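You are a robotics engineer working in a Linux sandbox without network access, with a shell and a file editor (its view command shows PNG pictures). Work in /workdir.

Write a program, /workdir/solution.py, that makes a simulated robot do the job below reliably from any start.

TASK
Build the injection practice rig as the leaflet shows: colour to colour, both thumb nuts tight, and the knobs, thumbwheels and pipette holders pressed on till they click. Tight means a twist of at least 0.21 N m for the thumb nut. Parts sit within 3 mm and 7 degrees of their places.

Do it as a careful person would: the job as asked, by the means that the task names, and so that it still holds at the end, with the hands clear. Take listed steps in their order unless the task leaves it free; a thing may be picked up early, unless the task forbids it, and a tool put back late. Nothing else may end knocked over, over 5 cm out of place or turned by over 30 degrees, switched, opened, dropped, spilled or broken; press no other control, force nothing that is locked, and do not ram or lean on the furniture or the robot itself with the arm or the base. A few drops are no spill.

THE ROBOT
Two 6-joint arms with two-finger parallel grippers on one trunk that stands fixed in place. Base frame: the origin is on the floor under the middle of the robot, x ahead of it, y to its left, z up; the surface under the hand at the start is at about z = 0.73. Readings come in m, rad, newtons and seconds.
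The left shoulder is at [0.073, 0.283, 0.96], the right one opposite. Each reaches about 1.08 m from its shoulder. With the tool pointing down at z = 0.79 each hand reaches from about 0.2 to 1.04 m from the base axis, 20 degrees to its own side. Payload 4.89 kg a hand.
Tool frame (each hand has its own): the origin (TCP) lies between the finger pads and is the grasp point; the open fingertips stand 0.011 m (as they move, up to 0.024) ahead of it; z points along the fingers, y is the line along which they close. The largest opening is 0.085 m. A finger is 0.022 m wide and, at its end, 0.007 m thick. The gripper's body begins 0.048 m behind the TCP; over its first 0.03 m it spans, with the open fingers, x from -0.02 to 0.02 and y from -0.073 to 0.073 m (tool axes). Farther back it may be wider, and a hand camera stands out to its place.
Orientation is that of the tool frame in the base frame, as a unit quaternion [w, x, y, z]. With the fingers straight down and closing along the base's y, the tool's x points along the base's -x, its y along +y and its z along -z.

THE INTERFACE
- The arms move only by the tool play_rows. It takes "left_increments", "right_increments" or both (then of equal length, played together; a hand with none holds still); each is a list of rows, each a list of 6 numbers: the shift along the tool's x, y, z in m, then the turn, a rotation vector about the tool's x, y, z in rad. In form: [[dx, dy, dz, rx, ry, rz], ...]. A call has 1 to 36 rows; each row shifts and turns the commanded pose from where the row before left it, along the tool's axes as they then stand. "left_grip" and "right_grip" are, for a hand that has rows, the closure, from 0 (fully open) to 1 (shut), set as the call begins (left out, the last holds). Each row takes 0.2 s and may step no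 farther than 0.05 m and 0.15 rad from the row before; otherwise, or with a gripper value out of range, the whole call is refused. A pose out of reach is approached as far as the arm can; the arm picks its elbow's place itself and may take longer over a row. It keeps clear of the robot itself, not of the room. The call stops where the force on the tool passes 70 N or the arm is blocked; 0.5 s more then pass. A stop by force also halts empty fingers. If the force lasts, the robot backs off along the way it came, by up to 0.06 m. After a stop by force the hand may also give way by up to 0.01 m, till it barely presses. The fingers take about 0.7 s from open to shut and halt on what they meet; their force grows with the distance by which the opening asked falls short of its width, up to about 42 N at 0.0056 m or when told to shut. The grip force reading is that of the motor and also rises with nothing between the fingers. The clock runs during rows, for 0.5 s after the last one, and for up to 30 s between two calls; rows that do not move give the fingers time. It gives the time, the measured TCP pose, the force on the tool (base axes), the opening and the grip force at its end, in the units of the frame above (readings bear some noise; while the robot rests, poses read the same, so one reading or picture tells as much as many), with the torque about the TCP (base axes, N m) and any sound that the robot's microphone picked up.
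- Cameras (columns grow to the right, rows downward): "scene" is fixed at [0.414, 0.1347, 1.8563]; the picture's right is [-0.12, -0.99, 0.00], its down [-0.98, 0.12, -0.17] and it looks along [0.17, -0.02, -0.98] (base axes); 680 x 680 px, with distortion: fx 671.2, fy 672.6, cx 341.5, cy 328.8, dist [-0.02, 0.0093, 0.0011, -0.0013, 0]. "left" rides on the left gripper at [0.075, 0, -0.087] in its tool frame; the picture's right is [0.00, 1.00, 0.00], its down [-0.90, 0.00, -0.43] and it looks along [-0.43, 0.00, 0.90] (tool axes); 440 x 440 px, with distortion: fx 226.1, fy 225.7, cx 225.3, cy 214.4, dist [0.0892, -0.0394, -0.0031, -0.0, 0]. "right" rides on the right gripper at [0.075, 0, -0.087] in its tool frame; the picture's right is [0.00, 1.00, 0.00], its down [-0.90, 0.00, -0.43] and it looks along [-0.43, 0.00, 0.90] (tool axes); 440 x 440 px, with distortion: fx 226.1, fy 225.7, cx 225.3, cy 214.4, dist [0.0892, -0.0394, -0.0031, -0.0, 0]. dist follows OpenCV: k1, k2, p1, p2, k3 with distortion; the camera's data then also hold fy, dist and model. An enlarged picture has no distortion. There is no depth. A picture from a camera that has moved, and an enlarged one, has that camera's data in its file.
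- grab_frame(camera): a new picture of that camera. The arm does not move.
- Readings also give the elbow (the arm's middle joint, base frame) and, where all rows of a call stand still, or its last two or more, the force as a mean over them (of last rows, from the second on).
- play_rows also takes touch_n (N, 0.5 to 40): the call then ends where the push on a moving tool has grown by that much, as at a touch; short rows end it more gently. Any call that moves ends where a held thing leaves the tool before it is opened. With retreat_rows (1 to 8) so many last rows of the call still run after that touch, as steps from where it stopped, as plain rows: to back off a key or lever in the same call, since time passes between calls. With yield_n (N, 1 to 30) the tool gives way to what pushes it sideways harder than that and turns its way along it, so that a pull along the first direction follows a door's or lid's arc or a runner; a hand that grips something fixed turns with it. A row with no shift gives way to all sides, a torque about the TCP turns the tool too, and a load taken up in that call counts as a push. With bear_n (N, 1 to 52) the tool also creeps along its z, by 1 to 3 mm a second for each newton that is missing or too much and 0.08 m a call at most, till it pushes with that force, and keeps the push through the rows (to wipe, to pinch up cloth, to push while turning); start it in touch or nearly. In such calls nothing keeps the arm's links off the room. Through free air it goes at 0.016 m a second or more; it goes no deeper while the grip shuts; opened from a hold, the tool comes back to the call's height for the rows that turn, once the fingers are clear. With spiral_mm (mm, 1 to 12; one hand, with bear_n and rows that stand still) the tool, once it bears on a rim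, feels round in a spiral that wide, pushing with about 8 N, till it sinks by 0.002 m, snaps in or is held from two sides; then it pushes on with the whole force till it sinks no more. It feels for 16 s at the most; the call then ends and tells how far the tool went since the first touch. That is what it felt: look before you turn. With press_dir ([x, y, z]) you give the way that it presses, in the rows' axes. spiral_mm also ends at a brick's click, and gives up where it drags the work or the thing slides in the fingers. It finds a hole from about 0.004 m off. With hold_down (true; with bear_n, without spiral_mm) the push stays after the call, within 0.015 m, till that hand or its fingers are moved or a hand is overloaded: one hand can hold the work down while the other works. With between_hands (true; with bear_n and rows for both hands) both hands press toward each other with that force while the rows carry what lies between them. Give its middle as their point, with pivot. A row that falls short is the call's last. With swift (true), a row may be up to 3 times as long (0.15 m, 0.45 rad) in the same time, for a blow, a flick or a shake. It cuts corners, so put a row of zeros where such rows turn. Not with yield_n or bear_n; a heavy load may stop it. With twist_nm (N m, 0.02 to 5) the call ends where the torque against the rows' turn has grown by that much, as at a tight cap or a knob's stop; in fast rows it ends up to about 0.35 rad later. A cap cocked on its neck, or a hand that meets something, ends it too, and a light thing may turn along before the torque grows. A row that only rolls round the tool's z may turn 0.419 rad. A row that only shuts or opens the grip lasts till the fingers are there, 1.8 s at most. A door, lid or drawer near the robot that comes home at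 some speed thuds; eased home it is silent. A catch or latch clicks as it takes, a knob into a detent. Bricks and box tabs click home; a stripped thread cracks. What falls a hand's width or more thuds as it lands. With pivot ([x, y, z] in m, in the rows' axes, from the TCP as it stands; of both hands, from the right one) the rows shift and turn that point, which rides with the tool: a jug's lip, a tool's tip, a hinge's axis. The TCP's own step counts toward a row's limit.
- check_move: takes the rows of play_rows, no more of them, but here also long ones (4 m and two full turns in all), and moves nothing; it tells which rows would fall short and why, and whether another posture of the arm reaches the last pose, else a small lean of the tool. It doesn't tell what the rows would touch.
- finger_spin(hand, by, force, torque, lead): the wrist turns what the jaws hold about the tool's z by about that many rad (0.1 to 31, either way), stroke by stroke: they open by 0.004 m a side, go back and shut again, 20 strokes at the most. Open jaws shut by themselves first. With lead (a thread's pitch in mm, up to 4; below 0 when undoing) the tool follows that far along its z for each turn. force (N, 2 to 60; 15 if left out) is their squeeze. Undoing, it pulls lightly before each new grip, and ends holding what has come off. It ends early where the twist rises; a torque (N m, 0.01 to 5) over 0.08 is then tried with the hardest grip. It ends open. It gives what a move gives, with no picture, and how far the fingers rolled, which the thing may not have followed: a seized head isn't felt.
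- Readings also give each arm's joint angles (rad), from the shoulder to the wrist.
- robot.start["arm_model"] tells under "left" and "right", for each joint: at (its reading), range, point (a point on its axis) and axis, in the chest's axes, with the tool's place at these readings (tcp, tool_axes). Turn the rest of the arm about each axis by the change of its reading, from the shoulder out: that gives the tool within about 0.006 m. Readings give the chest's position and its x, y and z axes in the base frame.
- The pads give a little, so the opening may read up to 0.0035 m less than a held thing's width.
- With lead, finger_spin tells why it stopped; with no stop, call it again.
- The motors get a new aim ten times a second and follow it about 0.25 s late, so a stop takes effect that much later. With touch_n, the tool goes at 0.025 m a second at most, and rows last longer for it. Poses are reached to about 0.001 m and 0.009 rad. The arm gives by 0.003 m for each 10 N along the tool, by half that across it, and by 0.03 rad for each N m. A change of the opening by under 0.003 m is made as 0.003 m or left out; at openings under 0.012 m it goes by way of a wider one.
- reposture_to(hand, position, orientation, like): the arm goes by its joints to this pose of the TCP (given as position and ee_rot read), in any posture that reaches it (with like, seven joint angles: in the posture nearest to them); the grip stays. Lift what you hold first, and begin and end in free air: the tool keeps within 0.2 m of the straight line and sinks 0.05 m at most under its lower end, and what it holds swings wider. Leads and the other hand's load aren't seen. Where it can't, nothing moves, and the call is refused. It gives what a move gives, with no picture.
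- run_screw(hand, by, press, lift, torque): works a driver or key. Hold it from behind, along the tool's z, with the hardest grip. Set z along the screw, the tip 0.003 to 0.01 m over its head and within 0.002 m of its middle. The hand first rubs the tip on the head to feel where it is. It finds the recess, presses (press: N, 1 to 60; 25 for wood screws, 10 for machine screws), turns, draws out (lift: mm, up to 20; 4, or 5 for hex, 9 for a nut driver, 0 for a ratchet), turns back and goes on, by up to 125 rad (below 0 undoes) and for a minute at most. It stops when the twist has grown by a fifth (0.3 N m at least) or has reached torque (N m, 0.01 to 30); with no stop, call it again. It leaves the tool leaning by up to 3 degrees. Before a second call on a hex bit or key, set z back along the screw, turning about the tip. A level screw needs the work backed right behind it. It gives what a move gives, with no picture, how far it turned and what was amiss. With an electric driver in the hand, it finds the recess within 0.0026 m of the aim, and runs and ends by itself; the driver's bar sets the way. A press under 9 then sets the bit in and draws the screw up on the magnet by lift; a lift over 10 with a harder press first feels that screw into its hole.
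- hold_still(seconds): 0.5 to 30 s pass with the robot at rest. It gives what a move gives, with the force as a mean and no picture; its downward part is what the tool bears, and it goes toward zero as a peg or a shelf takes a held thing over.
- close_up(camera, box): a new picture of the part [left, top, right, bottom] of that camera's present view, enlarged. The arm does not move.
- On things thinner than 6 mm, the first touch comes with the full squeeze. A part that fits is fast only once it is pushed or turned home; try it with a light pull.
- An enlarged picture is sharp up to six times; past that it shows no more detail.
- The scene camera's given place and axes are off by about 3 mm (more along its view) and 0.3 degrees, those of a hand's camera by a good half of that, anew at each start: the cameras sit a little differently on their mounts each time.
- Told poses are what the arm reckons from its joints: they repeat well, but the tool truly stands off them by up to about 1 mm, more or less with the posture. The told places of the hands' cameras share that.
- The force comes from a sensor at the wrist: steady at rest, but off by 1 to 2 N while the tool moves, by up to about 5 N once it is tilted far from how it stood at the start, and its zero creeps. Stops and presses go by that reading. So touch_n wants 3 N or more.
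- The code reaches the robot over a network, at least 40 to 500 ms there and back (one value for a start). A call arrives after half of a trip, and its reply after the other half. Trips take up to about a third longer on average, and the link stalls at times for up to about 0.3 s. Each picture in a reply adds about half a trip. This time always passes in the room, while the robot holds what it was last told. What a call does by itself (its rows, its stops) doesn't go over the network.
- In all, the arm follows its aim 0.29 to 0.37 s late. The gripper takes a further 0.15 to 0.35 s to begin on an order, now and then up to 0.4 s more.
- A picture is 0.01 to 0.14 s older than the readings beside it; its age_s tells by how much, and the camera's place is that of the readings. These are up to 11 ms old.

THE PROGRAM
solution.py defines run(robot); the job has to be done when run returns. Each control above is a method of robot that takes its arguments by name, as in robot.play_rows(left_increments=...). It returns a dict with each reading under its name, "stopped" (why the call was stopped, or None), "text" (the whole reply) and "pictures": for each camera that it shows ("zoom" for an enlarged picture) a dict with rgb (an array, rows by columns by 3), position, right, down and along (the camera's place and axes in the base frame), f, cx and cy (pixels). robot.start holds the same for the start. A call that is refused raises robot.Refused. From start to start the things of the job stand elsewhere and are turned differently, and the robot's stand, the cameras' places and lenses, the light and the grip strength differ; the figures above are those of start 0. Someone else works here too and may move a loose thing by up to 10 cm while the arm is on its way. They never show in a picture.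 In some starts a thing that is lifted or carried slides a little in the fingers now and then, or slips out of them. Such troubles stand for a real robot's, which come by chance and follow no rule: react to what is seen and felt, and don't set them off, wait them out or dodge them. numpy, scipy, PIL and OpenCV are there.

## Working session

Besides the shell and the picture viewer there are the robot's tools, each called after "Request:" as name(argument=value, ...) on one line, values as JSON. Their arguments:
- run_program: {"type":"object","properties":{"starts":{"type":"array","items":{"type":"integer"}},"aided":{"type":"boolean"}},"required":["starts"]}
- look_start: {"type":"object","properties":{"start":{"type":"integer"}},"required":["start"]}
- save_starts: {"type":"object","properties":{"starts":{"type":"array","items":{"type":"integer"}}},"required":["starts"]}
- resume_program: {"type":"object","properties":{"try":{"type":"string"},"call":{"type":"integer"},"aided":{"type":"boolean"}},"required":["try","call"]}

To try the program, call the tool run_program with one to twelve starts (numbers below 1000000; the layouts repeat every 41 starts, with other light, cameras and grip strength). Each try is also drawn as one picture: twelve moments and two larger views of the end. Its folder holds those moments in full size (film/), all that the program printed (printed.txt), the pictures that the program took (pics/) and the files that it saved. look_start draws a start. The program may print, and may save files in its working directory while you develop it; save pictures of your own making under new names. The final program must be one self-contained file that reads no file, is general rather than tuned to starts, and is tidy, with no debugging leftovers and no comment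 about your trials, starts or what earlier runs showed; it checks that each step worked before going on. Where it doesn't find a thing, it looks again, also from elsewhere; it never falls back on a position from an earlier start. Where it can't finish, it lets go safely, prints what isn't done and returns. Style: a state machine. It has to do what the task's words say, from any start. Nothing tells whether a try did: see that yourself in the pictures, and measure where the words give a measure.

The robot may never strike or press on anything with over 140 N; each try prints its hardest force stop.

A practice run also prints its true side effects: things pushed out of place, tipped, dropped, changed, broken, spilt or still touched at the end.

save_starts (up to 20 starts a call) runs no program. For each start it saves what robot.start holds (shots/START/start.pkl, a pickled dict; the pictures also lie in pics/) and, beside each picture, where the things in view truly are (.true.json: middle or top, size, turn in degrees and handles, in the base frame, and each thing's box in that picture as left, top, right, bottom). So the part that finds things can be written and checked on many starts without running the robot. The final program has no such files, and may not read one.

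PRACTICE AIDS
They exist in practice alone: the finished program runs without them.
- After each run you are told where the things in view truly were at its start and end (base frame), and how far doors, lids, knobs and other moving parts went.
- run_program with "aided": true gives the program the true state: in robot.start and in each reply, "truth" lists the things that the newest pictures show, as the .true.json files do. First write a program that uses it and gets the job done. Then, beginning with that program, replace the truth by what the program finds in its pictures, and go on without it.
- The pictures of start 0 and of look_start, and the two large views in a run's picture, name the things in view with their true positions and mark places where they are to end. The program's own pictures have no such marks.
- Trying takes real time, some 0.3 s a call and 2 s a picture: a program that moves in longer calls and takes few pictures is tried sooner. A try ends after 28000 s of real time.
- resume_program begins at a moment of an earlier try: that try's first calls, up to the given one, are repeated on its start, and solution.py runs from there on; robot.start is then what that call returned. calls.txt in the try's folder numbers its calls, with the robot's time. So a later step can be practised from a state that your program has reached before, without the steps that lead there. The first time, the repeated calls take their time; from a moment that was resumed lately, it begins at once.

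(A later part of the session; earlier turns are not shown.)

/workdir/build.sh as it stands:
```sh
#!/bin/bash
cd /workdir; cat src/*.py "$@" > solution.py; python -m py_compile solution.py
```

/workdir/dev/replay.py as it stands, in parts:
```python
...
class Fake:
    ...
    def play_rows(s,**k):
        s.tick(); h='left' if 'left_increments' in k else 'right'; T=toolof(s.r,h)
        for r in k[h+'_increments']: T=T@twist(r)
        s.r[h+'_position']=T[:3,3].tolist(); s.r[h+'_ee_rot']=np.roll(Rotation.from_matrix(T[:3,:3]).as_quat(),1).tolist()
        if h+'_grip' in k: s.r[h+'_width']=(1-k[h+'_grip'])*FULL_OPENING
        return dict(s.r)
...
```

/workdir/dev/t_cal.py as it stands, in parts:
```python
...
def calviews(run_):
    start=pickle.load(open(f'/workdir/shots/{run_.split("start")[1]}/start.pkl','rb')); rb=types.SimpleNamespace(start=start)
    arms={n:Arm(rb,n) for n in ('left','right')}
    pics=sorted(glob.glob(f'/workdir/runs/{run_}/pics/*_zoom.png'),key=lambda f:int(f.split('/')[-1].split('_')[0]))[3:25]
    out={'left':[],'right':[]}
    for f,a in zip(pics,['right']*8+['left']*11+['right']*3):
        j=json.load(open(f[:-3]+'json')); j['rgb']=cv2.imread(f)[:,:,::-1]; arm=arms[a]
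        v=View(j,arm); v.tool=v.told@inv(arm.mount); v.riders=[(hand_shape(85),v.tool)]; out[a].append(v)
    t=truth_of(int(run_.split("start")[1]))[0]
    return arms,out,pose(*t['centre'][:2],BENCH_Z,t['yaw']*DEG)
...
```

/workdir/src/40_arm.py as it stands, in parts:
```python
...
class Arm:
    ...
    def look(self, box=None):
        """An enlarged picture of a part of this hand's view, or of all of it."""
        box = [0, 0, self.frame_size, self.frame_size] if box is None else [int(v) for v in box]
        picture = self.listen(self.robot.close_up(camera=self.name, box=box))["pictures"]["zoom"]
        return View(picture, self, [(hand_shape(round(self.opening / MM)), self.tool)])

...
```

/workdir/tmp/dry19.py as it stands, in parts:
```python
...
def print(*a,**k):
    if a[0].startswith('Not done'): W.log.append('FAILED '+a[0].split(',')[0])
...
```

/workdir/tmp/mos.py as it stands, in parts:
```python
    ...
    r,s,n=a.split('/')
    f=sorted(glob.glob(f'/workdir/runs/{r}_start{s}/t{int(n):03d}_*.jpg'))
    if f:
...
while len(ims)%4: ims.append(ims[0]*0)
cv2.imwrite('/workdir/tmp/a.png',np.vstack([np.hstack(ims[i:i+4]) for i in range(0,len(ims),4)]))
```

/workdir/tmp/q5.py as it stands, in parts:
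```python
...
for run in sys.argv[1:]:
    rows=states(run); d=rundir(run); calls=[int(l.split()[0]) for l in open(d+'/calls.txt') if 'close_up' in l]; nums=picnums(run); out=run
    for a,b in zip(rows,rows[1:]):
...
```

Request:
run_program(starts=[26,27,28,30,31,32,33,34,35,36,37,38], aided=false)

```text
start 26: the program ran to its end; ended at 1100 s after 457 calls; force stops 0; side effects: none; picture: runs/038_start26/film.png
truly, at the start (base frame, m): injection rig base middle [0.62, 0.164, 0.776], turned 167.0 degrees; riser block middle [0.917, 0.201, 0.737], turned -55.0 degrees; teal coarse drive middle [0.824, 0.432, 0.745], turned -133.0 degrees; fine drive middle [0.939, 0.302, 0.739], turned 18.0 degrees; gold holder arm middle [0.756, 0.331, 0.74], turned 180.0 degrees; teal injector barrel middle [0.691, 0.341, 0.757], turned 167.0 degrees; riser block middle [0.908, -0.105, 0.737], turned 86.0 degrees; red coarse drive middle [0.555, -0.058, 0.745], turned -166.0 degrees; fine drive middle [0.667, -0.125, 0.739], turned -96.0 degrees; gold holder arm middle [0.522, -0.158, 0.74], turned -37.0 degrees; red injector barrel middle [0.668, -0.201, 0.757], turned -122.0 degrees; round stage insert middle [1.014, 0.427, 0.737], turned 173.0 degrees; practice dish middle [0.677, 0.015, 0.736], turned 51.0 degrees; thumb nut middle [0.696, 0.441, 0.738], turned 5.0 degrees; blue drive knob middle [0.609, 0.312, 0.739], turned -18.0 degrees; black injector thumbwheel middle [0.857, 0.291, 0.738], turned 76.0 degrees
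truly, at the end (base frame, m): injection rig base middle [0.62, 0.164, 0.776], turned 167.0 degrees; riser block middle [0.74, 0.106, 0.753], turned 167.0 degrees; teal coarse drive middle [0.745, 0.123, 0.775], turned 167.0 degrees; fine drive middle [0.74, 0.106, 0.791], turned 167.0 degrees; gold holder arm middle [0.729, 0.108, 0.81], turned 167.0 degrees; teal injector barrel middle [0.698, 0.19, 0.773], turned 168.0 degrees; riser block middle [0.486, 0.165, 0.753], turned -13.0 degrees; red coarse drive middle [0.489, 0.181, 0.775], turned 167.0 degrees; fine drive middle [0.486, 0.164, 0.791], turned -13.0 degrees; gold holder arm middle [0.497, 0.162, 0.81], turned -13.0 degrees; red injector barrel middle [0.561, 0.222, 0.773], turned -73.0 degrees; round stage insert middle [0.613, 0.135, 0.756], turned 160.0 degrees; practice dish middle [0.613, 0.135, 0.765], turned 88.0 degrees; thumb nut middle [0.749, 0.104, 0.82], turned 123.0 degrees; blue drive knob middle [0.758, 0.139, 0.791], turned 72.0 degrees; black injector thumbwheel middle [0.698, 0.19, 0.8], turned -66.0 degrees
thumb nut on the teal side: tight at 0.29 N m
thumb nut on the red side: tight at 0.29 N m
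The rig is built.

start 27: the program ran to its end; ended at 1049 s after 465 calls; force stops 0; side effects: none; picture: runs/038_start27/film.png
truly, at the start (base frame, m): injection rig base middle [0.668, 0.236, 0.776], turned 52.0 degrees; riser block middle [0.885, 0.43, 0.737], turned -127.0 degrees; teal coarse drive middle [0.6, 0.452, 0.745], turned -94.0 degrees; fine drive middle [0.742, 0.554, 0.739], turned -36.0 degrees; gold holder arm middle [0.554, 0.56, 0.74], turned -20.0 degrees; teal injector barrel middle [0.921, 0.27, 0.757], turned -159.0 degrees; riser block middle [0.648, 0.019, 0.737], turned -121.0 degrees; red coarse drive middle [0.744, 0.031, 0.745], turned -78.0 degrees; fine drive middle [0.612, -0.073, 0.739], turned -33.0 degrees; gold holder arm middle [0.76, -0.063, 0.74], turned -18.0 degrees; red injector barrel middle [0.857, 0.041, 0.757], turned 145.0 degrees; round stage insert middle [1.0, 0.574, 0.737], turned -147.0 degrees; practice dish middle [0.919, 0.045, 0.736], turned 66.0 degrees; thumb nut middle [0.917, 0.616, 0.738], turned 56.0 degrees; blue drive knob middle [0.805, 0.499, 0.739], turned -81.0 degrees; black injector thumbwheel middle [0.92, 0.557, 0.738], turned 67.0 degrees
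truly, at the end (base frame, m): injection rig base middle [0.667, 0.236, 0.776], turned 52.0 degrees; riser block middle [0.563, 0.152, 0.753], turned 52.0 degrees; teal coarse drive middle [0.576, 0.141, 0.775], turned 52.0 degrees; fine drive middle [0.563, 0.153, 0.791], turned 52.0 degrees; gold holder arm middle [0.57, 0.161, 0.81], turned 52.0 degrees; teal injector barrel middle [0.657, 0.156, 0.773], turned 118.0 degrees; riser block middle [0.724, 0.357, 0.753], turned -128.0 degrees; red coarse drive middle [0.738, 0.347, 0.775], turned 52.0 degrees; fine drive middle [0.723, 0.358, 0.791], turned -128.0 degrees; gold holder arm middle [0.717, 0.349, 0.81], turned -128.0 degrees; red injector barrel middle [0.743, 0.265, 0.773], turned 30.0 degrees; round stage insert middle [0.643, 0.255, 0.756], turned 150.0 degrees; practice dish middle [0.644, 0.256, 0.765], turned 71.0 degrees; thumb nut middle [0.557, 0.145, 0.82], turned -143.0 degrees; blue drive knob middle [0.585, 0.122, 0.791], turned 6.0 degrees; black injector thumbwheel middle [0.657, 0.156, 0.8], turned 133.0 degrees
stage insert: the fingers are empty
riser on the teal side: the part slipped out
thumb nut on the teal side: tight at 0.31 N m
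thumb nut on the red side: tight at 0.31 N m
The rig is built.

start 28: the program ran to its end; ended at 1189 s after 460 calls; force stops 0; side effects: none; picture: runs/038_start28/film.png
truly, at the start (base frame, m): injection rig base middle [0.634, 0.152, 0.776], turned -94.0 degrees; riser block middle [0.818, 0.342, 0.737], turned 153.0 degrees; teal coarse drive middle [0.67, 0.387, 0.745], turned 46.0 degrees; fine drive middle [0.788, 0.243, 0.739], turned -8.0 degrees; gold holder arm middle [0.504, 0.074, 0.74], turned -82.0 degrees; teal injector barrel middle [0.758, 0.439, 0.757], turned 91.0 degrees; riser block middle [0.697, -0.185, 0.737], turned -81.0 degrees; red coarse drive middle [0.432, -0.256, 0.745], turned 155.0 degrees; fine drive middle [0.42, -0.014, 0.739], turned 125.0 degrees; gold holder arm middle [0.566, -0.224, 0.74], turned 129.0 degrees; red injector barrel middle [0.754, -0.15, 0.757], turned 23.0 degrees; round stage insert middle [0.542, 0.442, 0.737], turned 90.0 degrees; practice dish middle [0.654, -0.114, 0.736], turned 49.0 degrees; thumb nut middle [0.84, 0.455, 0.738], turned -175.0 degrees; blue drive knob middle [0.728, 0.487, 0.739], turned 170.0 degrees; black injector thumbwheel middle [0.423, 0.179, 0.738], turned -37.0 degrees
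truly, at the end (base frame, m): injection rig base middle [0.634, 0.152, 0.776], turned -94.0 degrees; riser block middle [0.673, 0.28, 0.753], turned -94.0 degrees; teal coarse drive middle [0.656, 0.281, 0.775], turned -93.0 degrees; fine drive middle [0.673, 0.28, 0.791], turned -94.0 degrees; gold holder arm middle [0.672, 0.268, 0.81], turned -94.0 degrees; teal injector barrel middle [0.597, 0.224, 0.773], turned 34.0 degrees; red coarse drive middle [0.639, 0.02, 0.775], turned -93.0 degrees; fine drive middle [0.655, 0.02, 0.791], turned 86.0 degrees; gold holder arm middle [0.656, 0.031, 0.81], turned 86.0 degrees; red injector barrel middle [0.588, 0.085, 0.773], turned 139.0 degrees; round stage insert middle [0.664, 0.15, 0.756], turned -151.0 degrees; practice dish middle [0.664, 0.15, 0.765], turned 111.0 degrees; thumb nut middle [0.673, 0.289, 0.82], turned 166.0 degrees; blue drive knob middle [0.638, 0.291, 0.791], turned -15.0 degrees; black injector thumbwheel middle [0.597, 0.224, 0.8], turned 2.0 degrees; teal pipette holder middle [0.668, 0.205, 0.809], turned -94.0 degrees
riser on the teal side: the part slipped out
thumb nut on the teal side: tight at 0.35 N m
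thumb nut on the red side: tight at 0.32 N m
The rig is built.

start 30: the program ran to its end; ended at 1120 s after 466 calls; force stops 0; side effects: none; picture: runs/038_start30/film.png
truly, at the start (base frame, m): injection rig base middle [0.625, 0.229, 0.776], turned -89.0 degrees; riser block middle [0.435, 0.296, 0.737], turned 135.0 degrees; teal coarse drive middle [0.66, 0.457, 0.745], turned -34.0 degrees; fine drive middle [0.754, 0.42, 0.739], turned 16.0 degrees; gold holder arm middle [0.56, 0.514, 0.74], turned -175.0 degrees; teal injector barrel middle [0.781, 0.564, 0.757], turned 18.0 degrees; riser block middle [0.91, 0.032, 0.737], turned -154.0 degrees; red coarse drive middle [0.487, 0.013, 0.745], turned -90.0 degrees; fine drive middle [0.421, -0.118, 0.739], turned -138.0 degrees; gold holder arm middle [0.466, 0.204, 0.74], turned 171.0 degrees; red injector barrel middle [0.56, -0.02, 0.757], turned 40.0 degrees; round stage insert middle [0.889, 0.602, 0.737], turned 27.0 degrees; practice dish middle [0.702, -0.053, 0.736], turned -123.0 degrees; thumb nut middle [0.642, 0.551, 0.738], turned -19.0 degrees; blue drive knob middle [0.697, 0.558, 0.739], turned 160.0 degrees; black injector thumbwheel middle [0.711, 0.619, 0.738], turned 23.0 degrees
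truly, at the end (base frame, m): injection rig base middle [0.626, 0.229, 0.776], turned -88.0 degrees; riser block middle [0.651, 0.36, 0.753], turned -89.0 degrees; teal coarse drive middle [0.635, 0.36, 0.775], turned -88.0 degrees; fine drive middle [0.652, 0.36, 0.791], turned -89.0 degrees; gold holder arm middle [0.652, 0.349, 0.81], turned -88.0 degrees; teal injector barrel middle [0.582, 0.297, 0.773], turned -69.0 degrees; riser block middle [0.66, 0.099, 0.753], turned 92.0 degrees; red coarse drive middle [0.643, 0.098, 0.775], turned -88.0 degrees; fine drive middle [0.66, 0.1, 0.791], turned 91.0 degrees; gold holder arm middle [0.66, 0.111, 0.81], turned 92.0 degrees; red injector barrel middle [0.587, 0.157, 0.773], turned 35.0 degrees; round stage insert middle [0.656, 0.229, 0.756], turned 10.0 degrees; practice dish middle [0.656, 0.229, 0.765], turned -24.0 degrees; thumb nut middle [0.651, 0.37, 0.82], turned 149.0 degrees; blue drive knob middle [0.616, 0.369, 0.791], turned -118.0 degrees; black injector thumbwheel middle [0.582, 0.297, 0.8], turned -62.0 degrees
thumb nut on the teal side: tight at 0.36 N m
thumb nut on the red side: tight at 0.30 N m
The rig is built.

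start 31: the program ran to its end; ended at 1278 s after 539 calls; force stops 0; side effects: none; picture: runs/038_start31/film.png
truly, at the start (base frame, m): injection rig base middle [0.598, 0.17, 0.776], turned -84.0 degrees; riser block middle [0.728, 0.389, 0.737], turned 115.0 degrees; teal coarse drive middle [0.415, 0.247, 0.745], turned 1.0 degrees; fine drive middle [0.617, 0.448, 0.739], turned 179.0 degrees; gold holder arm middle [0.484, 0.447, 0.74], turned -136.0 degrees; teal injector barrel middle [0.368, 0.439, 0.757], turned -119.0 degrees; riser block middle [0.393, 0.021, 0.737], turned -158.0 degrees; red coarse drive middle [0.409, 0.149, 0.745], turned -113.0 degrees; fine drive middle [0.844, -0.087, 0.739], turned -131.0 degrees; gold holder arm middle [0.473, -0.028, 0.74], turned -1.0 degrees; red injector barrel middle [0.776, -0.075, 0.757], turned -136.0 degrees; round stage insert middle [0.714, 0.463, 0.737], turned 180.0 degrees; practice dish middle [0.709, -0.033, 0.736], turned 171.0 degrees; thumb nut middle [0.49, 0.521, 0.738], turned -15.0 degrees; blue drive knob middle [0.812, 0.557, 0.739], turned 171.0 degrees; black injector thumbwheel middle [0.648, 0.571, 0.738], turned 126.0 degrees
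truly, at the end (base frame, m): injection rig base middle [0.598, 0.17, 0.776], turned -84.0 degrees; riser block middle [0.613, 0.303, 0.753], turned -84.0 degrees; teal coarse drive middle [0.596, 0.302, 0.775], turned -84.0 degrees; fine drive middle [0.613, 0.303, 0.791], turned -84.0 degrees; gold holder arm middle [0.614, 0.292, 0.81], turned -84.0 degrees; teal injector barrel middle [0.549, 0.235, 0.773], turned 152.0 degrees; red coarse drive middle [0.625, 0.041, 0.775], turned -83.0 degrees; fine drive middle [0.642, 0.044, 0.791], turned 96.0 degrees; gold holder arm middle [0.641, 0.055, 0.81], turned 96.0 degrees; red injector barrel middle [0.564, 0.096, 0.773], turned -98.0 degrees; round stage insert middle [0.628, 0.173, 0.756], turned -90.0 degrees; practice dish middle [0.628, 0.174, 0.765], turned 153.0 degrees; thumb nut middle [0.612, 0.313, 0.82], turned 154.0 degrees; blue drive knob middle [0.576, 0.309, 0.791], turned -4.0 degrees; black injector thumbwheel middle [0.549, 0.235, 0.8], turned -62.0 degrees; teal pipette holder middle [0.62, 0.229, 0.809], turned -85.0 degrees
thumb nut on the teal side: tight at 0.34 N m
thumb nut on the red side: tight at 0.30 N m
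teal pipette holder on the teal side: the part slipped out
red barrel on the red side: the part slipped out
Not done: teal pipette holder on the teal side (pressed, but no click)

start 32: the program ran to its end; ended at 1087 s after 491 calls; force stops 0; side effects: none; picture: runs/038_start32/film.png
truly, at the start (base frame, m): injection rig base middle [0.643, 0.177, 0.776], turned -88.0 degrees; riser block middle [0.844, 0.502, 0.737], turned 171.0 degrees; teal coarse drive middle [0.611, 0.516, 0.745], turned 157.0 degrees; fine drive middle [0.771, 0.502, 0.739], turned 175.0 degrees; gold holder arm middle [0.457, 0.305, 0.74], turned -101.0 degrees; teal injector barrel middle [0.692, 0.432, 0.757], turned 45.0 degrees; riser block middle [0.601, -0.049, 0.737], turned 87.0 degrees; red coarse drive middle [0.433, -0.015, 0.745], turned 67.0 degrees; fine drive middle [0.418, 0.117, 0.739], turned -173.0 degrees; gold holder arm middle [0.523, 0.053, 0.74], turned 93.0 degrees; red injector barrel middle [0.7, -0.129, 0.757], turned -94.0 degrees; round stage insert middle [0.76, 0.355, 0.737], turned -75.0 degrees; practice dish middle [0.718, -0.053, 0.736], turned 62.0 degrees; thumb nut middle [0.869, 0.559, 0.738], turned -128.0 degrees; blue drive knob middle [0.531, 0.257, 0.739], turned -24.0 degrees; black injector thumbwheel middle [0.694, 0.567, 0.738], turned -127.0 degrees
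truly, at the end (base frame, m): injection rig base middle [0.642, 0.177, 0.776], turned -88.0 degrees; riser block middle [0.668, 0.308, 0.753], turned -88.0 degrees; teal coarse drive middle [0.651, 0.308, 0.775], turned -89.0 degrees; fine drive middle [0.668, 0.308, 0.791], turned -89.0 degrees; gold holder arm middle [0.669, 0.297, 0.81], turned -89.0 degrees; teal injector barrel middle [0.598, 0.246, 0.773], turned -133.0 degrees; red coarse drive middle [0.659, 0.046, 0.775], turned -88.0 degrees; fine drive middle [0.675, 0.048, 0.791], turned 92.0 degrees; gold holder arm middle [0.676, 0.059, 0.81], turned 91.0 degrees; red injector barrel middle [0.602, 0.106, 0.773], turned 11.0 degrees; round stage insert middle [0.672, 0.178, 0.756], turned -55.0 degrees; practice dish middle [0.673, 0.178, 0.765], turned 39.0 degrees; thumb nut middle [0.668, 0.318, 0.82], turned 34.0 degrees; blue drive knob middle [0.632, 0.317, 0.791], turned 28.0 degrees; black injector thumbwheel middle [0.598, 0.246, 0.8], turned 40.0 degrees; teal pipette holder middle [0.67, 0.234, 0.809], turned -88.0 degrees
thumb nut on the teal side: tight at 0.27 N m
thumb nut on the red side: tight at 0.37 N m
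The rig is built.

start 33: the program ran to its end; ended at 1127 s after 502 calls; force stops 0; side effects: none; picture: runs/038_start33/film.png
truly, at the start (base frame, m): injection rig base middle [0.713, 0.166, 0.776], turned -95.0 degrees; riser block middle [0.791, 0.53, 0.737], turned -110.0 degrees; teal coarse drive middle [0.926, 0.492, 0.745], turned 112.0 degrees; fine drive middle [0.741, 0.449, 0.739], turned -5.0 degrees; gold holder arm middle [0.671, 0.386, 0.74], turned -33.0 degrees; teal injector barrel middle [0.569, 0.155, 0.757], turned -84.0 degrees; riser block middle [0.64, -0.061, 0.737], turned -47.0 degrees; red coarse drive middle [0.582, -0.149, 0.745], turned -119.0 degrees; fine drive middle [0.836, -0.073, 0.739], turned -74.0 degrees; gold holder arm middle [0.825, -0.004, 0.74], turned 13.0 degrees; red injector barrel middle [0.729, -0.05, 0.757], turned 2.0 degrees; round stage insert middle [0.858, 0.344, 0.737], turned 149.0 degrees; practice dish middle [0.912, -0.212, 0.736], turned 112.0 degrees; thumb nut middle [0.594, 0.498, 0.738], turned 90.0 degrees; blue drive knob middle [0.97, 0.394, 0.739], turned -6.0 degrees; black injector thumbwheel middle [0.799, 0.455, 0.738], turned -90.0 degrees
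truly, at the end (base frame, m): injection rig base middle [0.712, 0.166, 0.776], turned -95.0 degrees; riser block middle [0.753, 0.293, 0.753], turned -95.0 degrees; teal coarse drive middle [0.737, 0.296, 0.775], turned -95.0 degrees; fine drive middle [0.754, 0.294, 0.791], turned -95.0 degrees; gold holder arm middle [0.753, 0.282, 0.81], turned -96.0 degrees; teal injector barrel middle [0.676, 0.24, 0.773], turned 24.0 degrees; red coarse drive middle [0.713, 0.035, 0.775], turned -95.0 degrees; fine drive middle [0.731, 0.034, 0.791], turned 85.0 degrees; gold holder arm middle [0.731, 0.045, 0.81], turned 85.0 degrees; red injector barrel middle [0.665, 0.1, 0.773], turned -119.0 degrees; round stage insert middle [0.742, 0.164, 0.756], turned -66.0 degrees; practice dish middle [0.742, 0.164, 0.765], turned 167.0 degrees; thumb nut middle [0.754, 0.303, 0.82], turned 47.0 degrees; blue drive knob middle [0.719, 0.307, 0.791], turned -92.0 degrees; black injector thumbwheel middle [0.676, 0.24, 0.8], turned 166.0 degrees; teal pipette holder middle [0.747, 0.22, 0.809], turned -96.0 degrees
teal coarse drive on the teal side: the part slipped out
fine drive on the teal side: the part slipped out
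thumb nut on the teal side: tight at 0.32 N m
thumb nut on the red side: tight at 0.31 N m
The rig is built.

start 34: the program ran to its end; ended at 1319 s after 581 calls; force stops 0; side effects: none; picture: runs/038_start34/film.png
truly, at the start (base frame, m): injection rig base middle [0.653, 0.195, 0.776], turned -90.0 degrees; riser block middle [0.798, 0.419, 0.737], turned -71.0 degrees; teal coarse drive middle [0.6, 0.517, 0.745], turned -91.0 degrees; fine drive middle [0.484, 0.566, 0.739], turned -59.0 degrees; gold holder arm middle [0.584, 0.417, 0.74], turned -133.0 degrees; teal injector barrel middle [0.646, 0.578, 0.757], turned -154.0 degrees; riser block middle [0.571, -0.123, 0.737], turned 5.0 degrees; red coarse drive middle [0.46, 0.102, 0.745], turned -74.0 degrees; fine drive middle [0.608, -0.038, 0.739], turned 58.0 degrees; gold holder arm middle [0.522, 0.227, 0.74], turned 76.0 degrees; red injector barrel middle [0.874, -0.059, 0.757], turned -156.0 degrees; round stage insert middle [0.694, 0.44, 0.737], turned 22.0 degrees; practice dish middle [0.697, -0.129, 0.736], turned -48.0 degrees; thumb nut middle [0.809, 0.565, 0.738], turned 20.0 degrees; blue drive knob middle [0.778, 0.488, 0.739], turned -74.0 degrees; black injector thumbwheel middle [0.403, 0.37, 0.738], turned -30.0 degrees
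truly, at the end (base frame, m): injection rig base middle [0.653, 0.195, 0.776], turned -89.0 degrees; riser block middle [0.681, 0.326, 0.753], turned -90.0 degrees; teal coarse drive middle [0.665, 0.327, 0.775], turned -90.0 degrees; fine drive middle [0.681, 0.326, 0.791], turned -90.0 degrees; gold holder arm middle [0.682, 0.314, 0.81], turned -89.0 degrees; teal injector barrel middle [0.61, 0.265, 0.773], turned 146.0 degrees; red coarse drive middle [0.668, 0.065, 0.775], turned -89.0 degrees; fine drive middle [0.684, 0.065, 0.791], turned 91.0 degrees; gold holder arm middle [0.684, 0.077, 0.81], turned 93.0 degrees; red injector barrel middle [0.612, 0.125, 0.773], turned 74.0 degrees; round stage insert middle [0.683, 0.195, 0.756], turned 130.0 degrees; practice dish middle [0.683, 0.194, 0.765], turned 9.0 degrees; thumb nut middle [0.681, 0.336, 0.82], turned -177.0 degrees; blue drive knob middle [0.646, 0.336, 0.791], turned 9.0 degrees; black injector thumbwheel middle [0.61, 0.265, 0.8], turned -103.0 degrees; teal pipette holder middle [0.683, 0.251, 0.809], turned -89.0 degrees
riser on the red side: the part slipped out
teal coarse drive on the teal side: the part slipped out
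gold arm on the teal side: the part slipped out
gold arm on the teal side: the part slipped out
thumb nut on the teal side: tight at 0.35 N m
thumb nut on the red side: tight at 0.29 N m
The rig is built.

start 35: the program ran to its end; ended at 1170 s after 478 calls; force stops 0; side effects: none; picture: runs/038_start35/film.png
truly, at the start (base frame, m): injection rig base middle [0.62, 0.146, 0.776], turned -87.0 degrees; riser block middle [0.857, 0.444, 0.737], turned 144.0 degrees; teal coarse drive middle [0.397, 0.412, 0.745], turned 90.0 degrees; fine drive middle [0.748, 0.511, 0.739], turned 131.0 degrees; gold holder arm middle [0.383, 0.206, 0.74], turned 25.0 degrees; teal injector barrel middle [0.643, 0.454, 0.757], turned -30.0 degrees; riser block middle [0.501, 0.193, 0.737], turned -34.0 degrees; red coarse drive middle [0.591, -0.07, 0.745], turned -92.0 degrees; fine drive middle [0.47, 0.066, 0.739], turned -83.0 degrees; gold holder arm middle [0.493, -0.085, 0.74], turned 1.0 degrees; red injector barrel middle [0.849, -0.144, 0.757], turned -60.0 degrees; round stage insert middle [0.709, 0.379, 0.737], turned -94.0 degrees; practice dish middle [0.671, -0.103, 0.736], turned -90.0 degrees; thumb nut middle [0.603, 0.348, 0.738], turned 118.0 degrees; blue drive knob middle [0.509, 0.434, 0.739], turned 116.0 degrees; black injector thumbwheel middle [0.487, 0.301, 0.738], turned -149.0 degrees
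truly, at the end (base frame, m): injection rig base middle [0.62, 0.147, 0.776], turned -86.0 degrees; riser block middle [0.641, 0.279, 0.753], turned -85.0 degrees; teal coarse drive middle [0.625, 0.278, 0.775], turned -85.0 degrees; fine drive middle [0.641, 0.278, 0.791], turned -86.0 degrees; gold holder arm middle [0.642, 0.268, 0.81], turned -86.0 degrees; teal injector barrel middle [0.573, 0.214, 0.773], turned 26.0 degrees; riser block middle [0.658, 0.019, 0.753], turned 93.0 degrees; red coarse drive middle [0.641, 0.017, 0.775], turned -86.0 degrees; fine drive middle [0.658, 0.019, 0.791], turned 93.0 degrees; gold holder arm middle [0.657, 0.03, 0.81], turned 93.0 degrees; red injector barrel middle [0.583, 0.074, 0.773], turned -174.0 degrees; round stage insert middle [0.65, 0.149, 0.756], turned -1.0 degrees; practice dish middle [0.649, 0.149, 0.765], turned -48.0 degrees; thumb nut middle [0.641, 0.289, 0.82], turned -28.0 degrees; blue drive knob middle [0.605, 0.286, 0.791], turned 167.0 degrees; black injector thumbwheel middle [0.573, 0.214, 0.8], turned 158.0 degrees
fine drive on the red side: the part slipped out
thumb nut on the teal side: tight at 0.32 N m
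thumb nut on the red side: tight at 0.32 N m
The rig is built.

start 36: the program ran to its end; ended at 1934 s after 750 calls; force stops 0; side effects: none; picture: runs/038_start36/film.png
truly, at the start (base frame, m): injection rig base middle [0.621, 0.234, 0.776], turned -6.0 degrees; riser block middle [0.779, 0.532, 0.737], turned 101.0 degrees; teal coarse drive middle [0.986, 0.462, 0.745], turned -33.0 degrees; fine drive middle [0.711, 0.084, 0.739], turned -166.0 degrees; gold holder arm middle [0.556, 0.38, 0.74], turned -33.0 degrees; teal injector barrel middle [0.842, 0.431, 0.757], turned 130.0 degrees; riser block middle [0.685, -0.189, 0.737], turned 148.0 degrees; red coarse drive middle [0.788, -0.061, 0.745], turned 36.0 degrees; fine drive middle [0.549, -0.136, 0.739], turned -11.0 degrees; gold holder arm middle [0.869, -0.187, 0.74], turned -145.0 degrees; red injector barrel middle [0.564, 0.105, 0.757], turned -118.0 degrees; round stage insert middle [0.696, 0.461, 0.737], turned -141.0 degrees; practice dish middle [0.887, -0.031, 0.736], turned 77.0 degrees; thumb nut middle [0.488, 0.462, 0.738], turned -94.0 degrees; blue drive knob middle [0.879, 0.493, 0.739], turned 73.0 degrees; black injector thumbwheel middle [0.71, 0.369, 0.738], turned 38.0 degrees
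truly, at the end (base frame, m): injection rig base middle [0.621, 0.235, 0.776], turned -5.0 degrees; riser block middle [0.494, 0.277, 0.753], turned -6.0 degrees; teal coarse drive middle [0.493, 0.261, 0.775], turned -5.0 degrees; fine drive middle [0.494, 0.277, 0.791], turned -5.0 degrees; gold holder arm middle [0.506, 0.276, 0.81], turned -6.0 degrees; teal injector barrel middle [0.548, 0.2, 0.773], turned 155.0 degrees; red coarse drive middle [0.753, 0.235, 0.775], turned -6.0 degrees; fine drive middle [0.753, 0.252, 0.791], turned 174.0 degrees; gold holder arm middle [0.742, 0.254, 0.81], turned 173.0 degrees; red injector barrel middle [0.687, 0.186, 0.773], turned -173.0 degrees; round stage insert middle [0.624, 0.265, 0.756], turned -58.0 degrees; practice dish middle [0.624, 0.265, 0.765], turned 85.0 degrees; thumb nut middle [0.485, 0.278, 0.82], turned 66.0 degrees; blue drive knob middle [0.482, 0.243, 0.791], turned 82.0 degrees; black injector thumbwheel middle [0.548, 0.2, 0.8], turned -39.0 degrees; teal pipette holder middle [0.569, 0.27, 0.809], turned -6.0 degrees
thumb nut on the teal side: tight at 0.29 N m
thumb nut on the red side: tight at 0.31 N m
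The rig is built.

start 37: the program ran to its end; ended at 1049 s after 470 calls; force stops 1, the hardest at 70 N; side effects: none; picture: runs/038_start37/film.png
truly, at the start (base frame, m): injection rig base middle [0.743, 0.186, 0.776], turned -88.0 degrees; riser block middle [0.63, 0.412, 0.737], turned 0.0 degrees; teal coarse drive middle [0.892, 0.491, 0.745], turned 176.0 degrees; fine drive middle [0.717, 0.423, 0.739], turned 34.0 degrees; gold holder arm middle [0.603, 0.269, 0.74], turned 78.0 degrees; teal injector barrel middle [0.826, 0.578, 0.757], turned 140.0 degrees; riser block middle [0.617, -0.077, 0.737], turned 149.0 degrees; red coarse drive middle [0.742, -0.101, 0.745], turned -144.0 degrees; fine drive middle [0.543, -0.053, 0.739], turned 164.0 degrees; gold holder arm middle [0.558, 0.135, 0.74], turned 111.0 degrees; red injector barrel middle [0.859, -0.003, 0.757], turned 5.0 degrees; round stage insert middle [0.969, 0.589, 0.737], turned -137.0 degrees; practice dish middle [0.89, -0.119, 0.736], turned -10.0 degrees; thumb nut middle [0.848, 0.412, 0.738], turned 106.0 degrees; blue drive knob middle [0.775, 0.584, 0.739], turned -150.0 degrees; black injector thumbwheel middle [0.826, 0.524, 0.738], turned -79.0 degrees
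truly, at the end (base frame, m): injection rig base middle [0.741, 0.186, 0.776], turned -88.0 degrees; riser block middle [0.768, 0.317, 0.753], turned -87.0 degrees; teal coarse drive middle [0.75, 0.317, 0.775], turned -88.0 degrees; fine drive middle [0.767, 0.317, 0.791], turned -89.0 degrees; gold holder arm middle [0.768, 0.306, 0.81], turned -89.0 degrees; teal injector barrel middle [0.698, 0.255, 0.773], turned 39.0 degrees; riser block middle [0.776, 0.057, 0.753], turned 92.0 degrees; red coarse drive middle [0.759, 0.055, 0.775], turned -87.0 degrees; fine drive middle [0.776, 0.057, 0.791], turned 92.0 degrees; gold holder arm middle [0.776, 0.068, 0.81], turned 92.0 degrees; red injector barrel middle [0.702, 0.115, 0.773], turned -98.0 degrees; round stage insert middle [0.772, 0.187, 0.756], turned 29.0 degrees; practice dish middle [0.772, 0.187, 0.765], turned 67.0 degrees; thumb nut middle [0.767, 0.327, 0.82], turned -180.0 degrees; blue drive knob middle [0.731, 0.325, 0.791], turned 138.0 degrees; black injector thumbwheel middle [0.698, 0.255, 0.8], turned 25.0 degrees
gold arm on the red side: the part slipped out
thumb nut on the teal side: tight at 0.30 N m
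thumb nut on the red side: tight at 0.29 N m
The rig is built.

start 38: the program ran to its end; ended at 1148 s after 487 calls; force stops 0; side effects: none; picture: runs/038_start38/film.png
truly, at the start (base frame, m): injection rig base middle [0.714, 0.104, 0.776], turned -94.0 degrees; riser block middle [0.924, 0.392, 0.737], turned 167.0 degrees; teal coarse drive middle [0.873, 0.476, 0.745], turned 146.0 degrees; fine drive middle [1.04, 0.345, 0.739], turned 175.0 degrees; gold holder arm middle [0.785, 0.387, 0.74], turned 69.0 degrees; teal injector barrel middle [0.561, 0.264, 0.757], turned -170.0 degrees; riser block middle [0.586, 0.138, 0.737], turned -18.0 degrees; red coarse drive middle [0.679, -0.118, 0.745], turned -101.0 degrees; fine drive middle [0.506, 0.081, 0.739], turned -176.0 degrees; gold holder arm middle [0.457, -0.16, 0.74], turned -73.0 degrees; red injector barrel middle [0.905, -0.207, 0.757], turned 33.0 degrees; round stage insert middle [0.875, 0.294, 0.737], turned -107.0 degrees; practice dish middle [0.6, -0.185, 0.736], turned -40.0 degrees; thumb nut middle [0.557, 0.433, 0.738], turned -28.0 degrees; blue drive knob middle [0.568, 0.311, 0.739], turned -40.0 degrees; black injector thumbwheel middle [0.715, 0.414, 0.738], turned -94.0 degrees
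truly, at the end (base frame, m): injection rig base middle [0.715, 0.104, 0.776], turned -95.0 degrees; riser block middle [0.755, 0.232, 0.753], turned -95.0 degrees; teal coarse drive middle [0.739, 0.234, 0.775], turned -95.0 degrees; fine drive middle [0.756, 0.232, 0.791], turned -95.0 degrees; gold holder arm middle [0.754, 0.221, 0.81], turned -95.0 degrees; teal injector barrel middle [0.679, 0.177, 0.773], turned 89.0 degrees; riser block middle [0.734, -0.028, 0.753], turned 85.0 degrees; red coarse drive middle [0.717, -0.027, 0.775], turned -94.0 degrees; fine drive middle [0.734, -0.027, 0.791], turned 85.0 degrees; gold holder arm middle [0.736, -0.017, 0.81], turned 85.0 degrees; red injector barrel middle [0.667, 0.038, 0.773], turned 159.0 degrees; round stage insert middle [0.744, 0.101, 0.756], turned 157.0 degrees; practice dish middle [0.745, 0.101, 0.765], turned -68.0 degrees; thumb nut middle [0.756, 0.242, 0.82], turned 133.0 degrees; blue drive knob middle [0.72, 0.245, 0.791], turned 29.0 degrees; black injector thumbwheel middle [0.679, 0.177, 0.8], turned 175.0 degrees
thumb nut on the teal side: tight at 0.32 N m
thumb nut on the red side: tight at 0.28 N m
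The rig is built.
```

```bash
cd /workdir; kill $(cat tmp/memlog.pid) 2>/dev/null; sort -k2 -n tmp/memlog.txt | head -1; head -1 tmp/memlog.txt; tail -1 tmp/memlog.txt
cat > tmp/pm.py <<'E'
"""pm.py RUN first last [size]: mosaic of a try's own pictures by call number"""
import sys,glob,cv2,numpy as np
d='/workdir/runs/'+sys.argv[1]; lo,hi=int(sys.argv[2]),int(sys.argv[3]); s=int(sys.argv[4]) if len(sys.argv)>4 else 220
calls=[l.split() for l in open(d+'/calls.txt') if 'close_up' in l]; fs=sorted(glob.glob(d+'/pics/*_zoom.png'))
ims=[]
for c,f in zip(calls,fs):
    if lo<=int(c[0])<=hi:
        im=cv2.resize(cv2.imread(f),(s,s),interpolation=cv2.INTER_AREA); cv2.putText(im,f'{c[0]} {float(c[1]):.0f}s',(2,12),0,0.42,(0,255,255),1); ims.append(im)
n=1320//s
while len(ims)%n: ims.append(ims[0]*0)
cv2.imwrite('/workdir/tmp/a.png',np.vstack([np.hstack(ims[i:i+n]) for i in range(0,len(ims),n)]))
E
python tmp/pm.py 038_start31 345 445
```

```text
13:44:20 2016 1792980596
12:49:11 3638 1792978061
14:26:19 3654 1792992691
```

View /workdir/tmp/a.png

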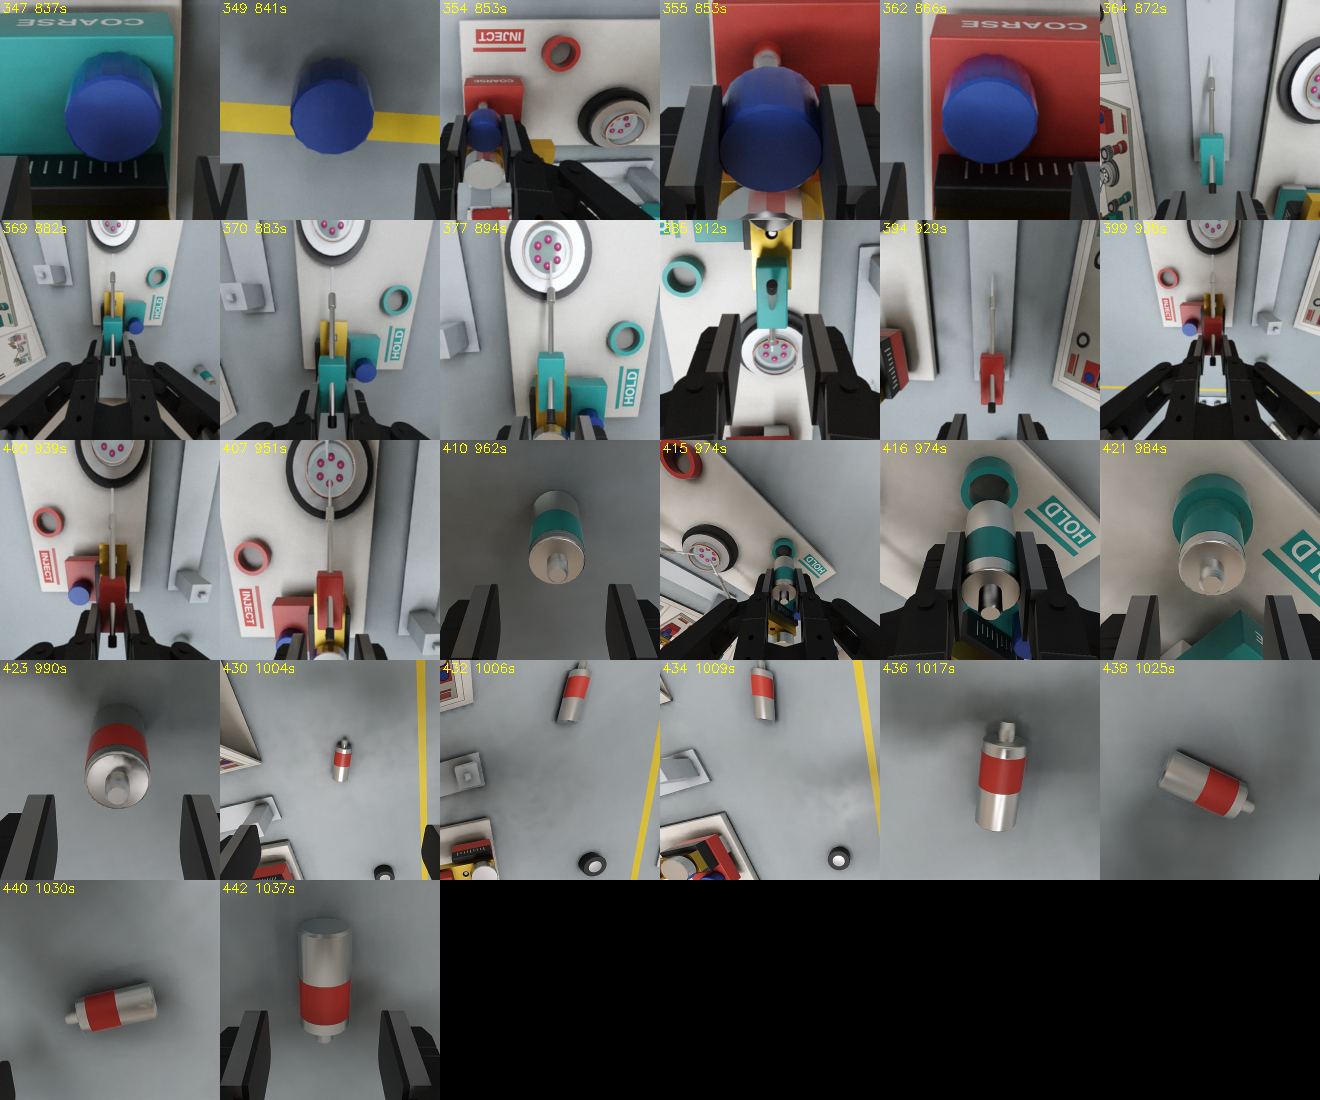

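```bash
cd /workdir && sed -n '355,362p;370,407p' runs/038_start31/calls.txt | awk '{printf "%s:%.1f%s ", $1, $2-p, substr($4,1,1); p=$2}'; echo; grep -h -B3 -A1 'pushed' runs/036_start58/trace.txt | grep -E 'call|pushed|lowered' | cut -c1-200 | sed -n '7,13p'; echo; grep -h 'heard' runs/03[456]*/trace.txt | sed 's/.*\[/[/' | sed -E 's/[0-9.]+//g' | sort | uniq -c; grep -h 'pressed' runs/03[1456]*/trace.txt | cut -c1-100
```

```text
355:853.3c 356:2.9p 357:2.8p 358:2.1p 359:1.8p 360:1.9p 361:1.2p 362:0.3c 370:16.3c 371:2.6p 372:2.0p 373:2.0p 374:1.9p 375:1.8p 376:1.2p 377:0.3c 378:6.1p 379:1.5p 380:3.0p 381:2.0p 382:1.9p 383:1.5p 384:1.5p 385:0.2c 386:1.6p 387:1.5p 388:3.4p 389:2.9p 390:1.1p 391:1.5p 392:1.8p 393:2.5p 394:0.3c 395:1.8p 396:2.9p 397:1.4p 398:3.3p 399:0.3c 400:0.4c 401:2.5p 402:1.8p 403:2.1p 404:2.3p 405:1.9p 406:1.2p 407:0.3c 
  139 lowered shift [-0.1 0.3 -7.8 0.2 -0.0 0.1] shorts=[1.3]
      !! call 352: None ['heard: snap']
  140 pushed shift [-0.4 -0.2 -1.0 -0.0 -0.1 0.1] short=-5.54 force=[-6.7 2.1 25.6]
  148 lowered shift [-0.0 0.4 -7.9 -0.0 0.1 -0.0] shorts=[1.5]
      !! call 367: None ['heard: snap']
  149 pushed shift [-0.6 -0.0 -0.7 -0.3 0.0 -0.0] short=-5.75 force=[-6.0 4.6 23.4]
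  171 lowered shift [0.1 -0.3 -2.0 -0.1 0.2 -0.2] shorts=[0.5]

    156 ['heard: snap']
      6 ['heard: thud']
  253 pressed sank=1.53 force=[-7.1 -3.4 49.0] clicked=True
  184 pressed sank=0.22 force=[-8.9 0.6 50.2] clicked=True
  186 pressed sank=1.38 force=[-5.8 -0.7 50.0] clicked=True
  193 pressed sank=1.29 force=[-7.5 0.8 48.9] clicked=True
  204 pressed sank=1.34 force=[-8.0 3.8 49.2] clicked=True
  185 pressed sank=1.29 force=[-11.7 7.3 49.9] clicked=True
  135 pressed sank=0.11 force=[-11.9 5.6 49.0] clicked=True
  183 pressed sank=0.70 force=[-8.6 1.4 49.0] clicked=True
  194 pressed sank=0.76 force=[-8.2 2.6 50.5] clicked=True
  198 pressed sank=0.89 force=[-8.8 1.8 49.2] clicked=True
  188 pressed sank=0.66 force=[-9.2 -0.2 48.5] clicked=True
  175 pressed sank=1.13 force=[-9.6 4.9 48.7] clicked=True
  186 pressed sank=0.97 force=[-8.3 3.2 48.4] clicked=True
  170 pressed sank=1.38 force=[-7.5 -1.7 48.4] clicked=True
  181 pressed sank=1.09 force=[-9.7 1.2 49.4] clicked=True
  181 pressed sank=1.46 force=[-8.4 2.7 50.3] clicked=True
  196 pressed sank=0.80 force=[-8.1 0.1 50.1] clicked=True
  207 pressed sank=0.72 force=[-9.6 2.6 49.5] clicked=True
  180 pressed sank=1.09 force=[-8.6 5.0 49.9] clicked=True
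  175 pressed sank=0.70 force=[-5.8 0.4 50.3] clicked=True
  186 pressed sank=0.57 force=[-8.9 2.3 49.3] clicked=True
  117 pressed sank=0.77 force=[-14.4 0.8 49.0] clicked=True
  128 pressed sank=-1.47 force=[-13.8 6.2 49.6] clicked=True
  171 pressed sank=1.22 force=[-9.4 0.8 50.1] clicked=True
  198 pressed sank=1.44 force=[-8.4 -2.4 47.8] clicked=True
  176 pressed sank=1.11 force=[-11.5 2.3 48.7] clicked=True
  187 pressed sank=1.26 force=[-9.8 4.0 49.3] clicked=True
  185 pressed sank=1.03 force=[-7.0 0.0 48.7] clicked=True
  196 pressed sank=1.11 force=[-8.4 2.2 50.4] clicked=True
  189 pressed sank=1.07 force=[-7.7 2.0 49.0] clicked=True
  174 pressed sank=0.84 force=[-7.5 4.1 48.8] clicked=True
  185 pressed sank=0.98 force=[-6.9 -3.8 48.6] clicked=True
  184 pressed sank=1.04 force=[-6.4 1.1 49.0] clicked=True
  174 pressed sank=0.86 force=[-7.6 1.6 50.1] clicked=True
  171 pressed sank=0.87 force=[-8.5 1.0 50.2] clicked=True
```

```bash
cd /workdir && cat > dev/x_pull.py <<'E'


def run(robot):
    def heard(r): return [l for l in r['text'].split('\n') if 'heard' in l or 'sound' in l]
    print('start', heard(robot.start), robot.start['stopped'], robot.start['left_position'], robot.start['left_wrist_force'], robot.start['right_position'])
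    def go(tag, rows, **k):
        r = robot.play_rows(left_increments=rows, **k)
        print(tag, heard(r), (r['stopped'] or '')[30:80], r['left_position'], r['left_wrist_force'], r['left_width']); return r
    Z = [0] * 6
    go('open', [Z], left_grip=1 - 26 / 85.3)
    go('still', [Z] * 3)
    go('shut', [Z], left_grip=1)
    go('still', [Z] * 3)
    for _ in range(6): go('pull', [[0, 0, -0.0006, 0, 0, 0], Z, Z])
E
./build.sh dev/x_pull.py
```

```text
(no output)
```

Request:
resume_program(try="038_start31", call=374, aided=true)

```text
start 31: the program ran to its end; ended at 905 s after 10 calls; force stops 0; side effects: icsi holder1 is still touched; picture: runs/039_start31/film.png
truly, at the start (base frame, m): injection rig base middle [0.598, 0.17, 0.776], turned -84.0 degrees; riser block middle [0.728, 0.389, 0.737], turned 115.0 degrees; teal coarse drive middle [0.415, 0.247, 0.745], turned 1.0 degrees; fine drive middle [0.617, 0.448, 0.739], turned 179.0 degrees; gold holder arm middle [0.484, 0.447, 0.74], turned -136.0 degrees; teal injector barrel middle [0.368, 0.439, 0.757], turned -119.0 degrees; riser block middle [0.393, 0.021, 0.737], turned -158.0 degrees; red coarse drive middle [0.409, 0.149, 0.745], turned -113.0 degrees; fine drive middle [0.844, -0.087, 0.739], turned -131.0 degrees; gold holder arm middle [0.473, -0.028, 0.74], turned -1.0 degrees; red injector barrel middle [0.776, -0.075, 0.757], turned -136.0 degrees; round stage insert middle [0.714, 0.463, 0.737], turned 180.0 degrees; practice dish middle [0.709, -0.033, 0.736], turned 171.0 degrees; thumb nut middle [0.49, 0.521, 0.738], turned -15.0 degrees; blue drive knob middle [0.812, 0.557, 0.739], turned 171.0 degrees; black injector thumbwheel middle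 [0.648, 0.571, 0.738], turned 126.0 degrees
truly, at the end (base frame, m): injection rig base middle [0.598, 0.17, 0.776], turned -84.0 degrees; riser block middle [0.613, 0.303, 0.753], turned -84.0 degrees; teal coarse drive middle [0.596, 0.302, 0.775], turned -84.0 degrees; fine drive middle [0.613, 0.303, 0.791], turned -84.0 degrees; gold holder arm middle [0.614, 0.292, 0.81], turned -84.0 degrees; teal injector barrel middle [0.368, 0.439, 0.757], turned -119.0 degrees; red coarse drive middle [0.625, 0.041, 0.775], turned -83.0 degrees; fine drive middle [0.642, 0.044, 0.791], turned 96.0 degrees; gold holder arm middle [0.641, 0.055, 0.81], turned 96.0 degrees; red injector barrel middle [0.776, -0.075, 0.757], turned -136.0 degrees; round stage insert middle [0.628, 0.173, 0.756], turned -90.0 degrees; practice dish middle [0.628, 0.174, 0.765], turned 153.0 degrees; thumb nut middle [0.612, 0.313, 0.82], turned 154.0 degrees; blue drive knob middle [0.576, 0.309, 0.791], turned -4.0 degrees; black injector thumbwheel middle [0.648, 0.571, 0.738], turned 126.0 degrees; teal pipette holder middle [0.62, 0.229, 0.81], turned -85.0 degrees
start ['heard: snap'] None [0.6163, 0.2701, 0.84] [-0.7, -0.1, -0.3] [0.4204, -0.3003, 1.2703]
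open []  [0.6163, 0.2701, 0.84] [-1.0, -0.2, -0.1] 0.0265
still []  [0.6163, 0.2701, 0.84] [-0.9, -0.3, -0.1] 0.0265
shut []  [0.6163, 0.2701, 0.84] [-1.0, 0.0, -0.1] 0.0179
still []  [0.6163, 0.2701, 0.84] [-1.0, -0.1, -0.3] 0.0179
pull []  [0.6163, 0.2701, 0.84] [-4.2, 0.4, 11.7] 0.0179
pull []  [0.6163, 0.2701, 0.84] [-3.5, 0.2, 9.4] 0.0179
pull []  [0.6163, 0.2701, 0.84] [-3.3, 0.2, 9.2] 0.0179
pull []  [0.6163, 0.2701, 0.84] [-2.7, 0.3, 6.8] 0.0179
pull []  [0.6163, 0.2701, 0.84] [-2.2, -0.1, 4.6] 0.0179
pull []  [0.6163, 0.2701, 0.84] [-2.4, 0.0, 4.6] 0.0179
```

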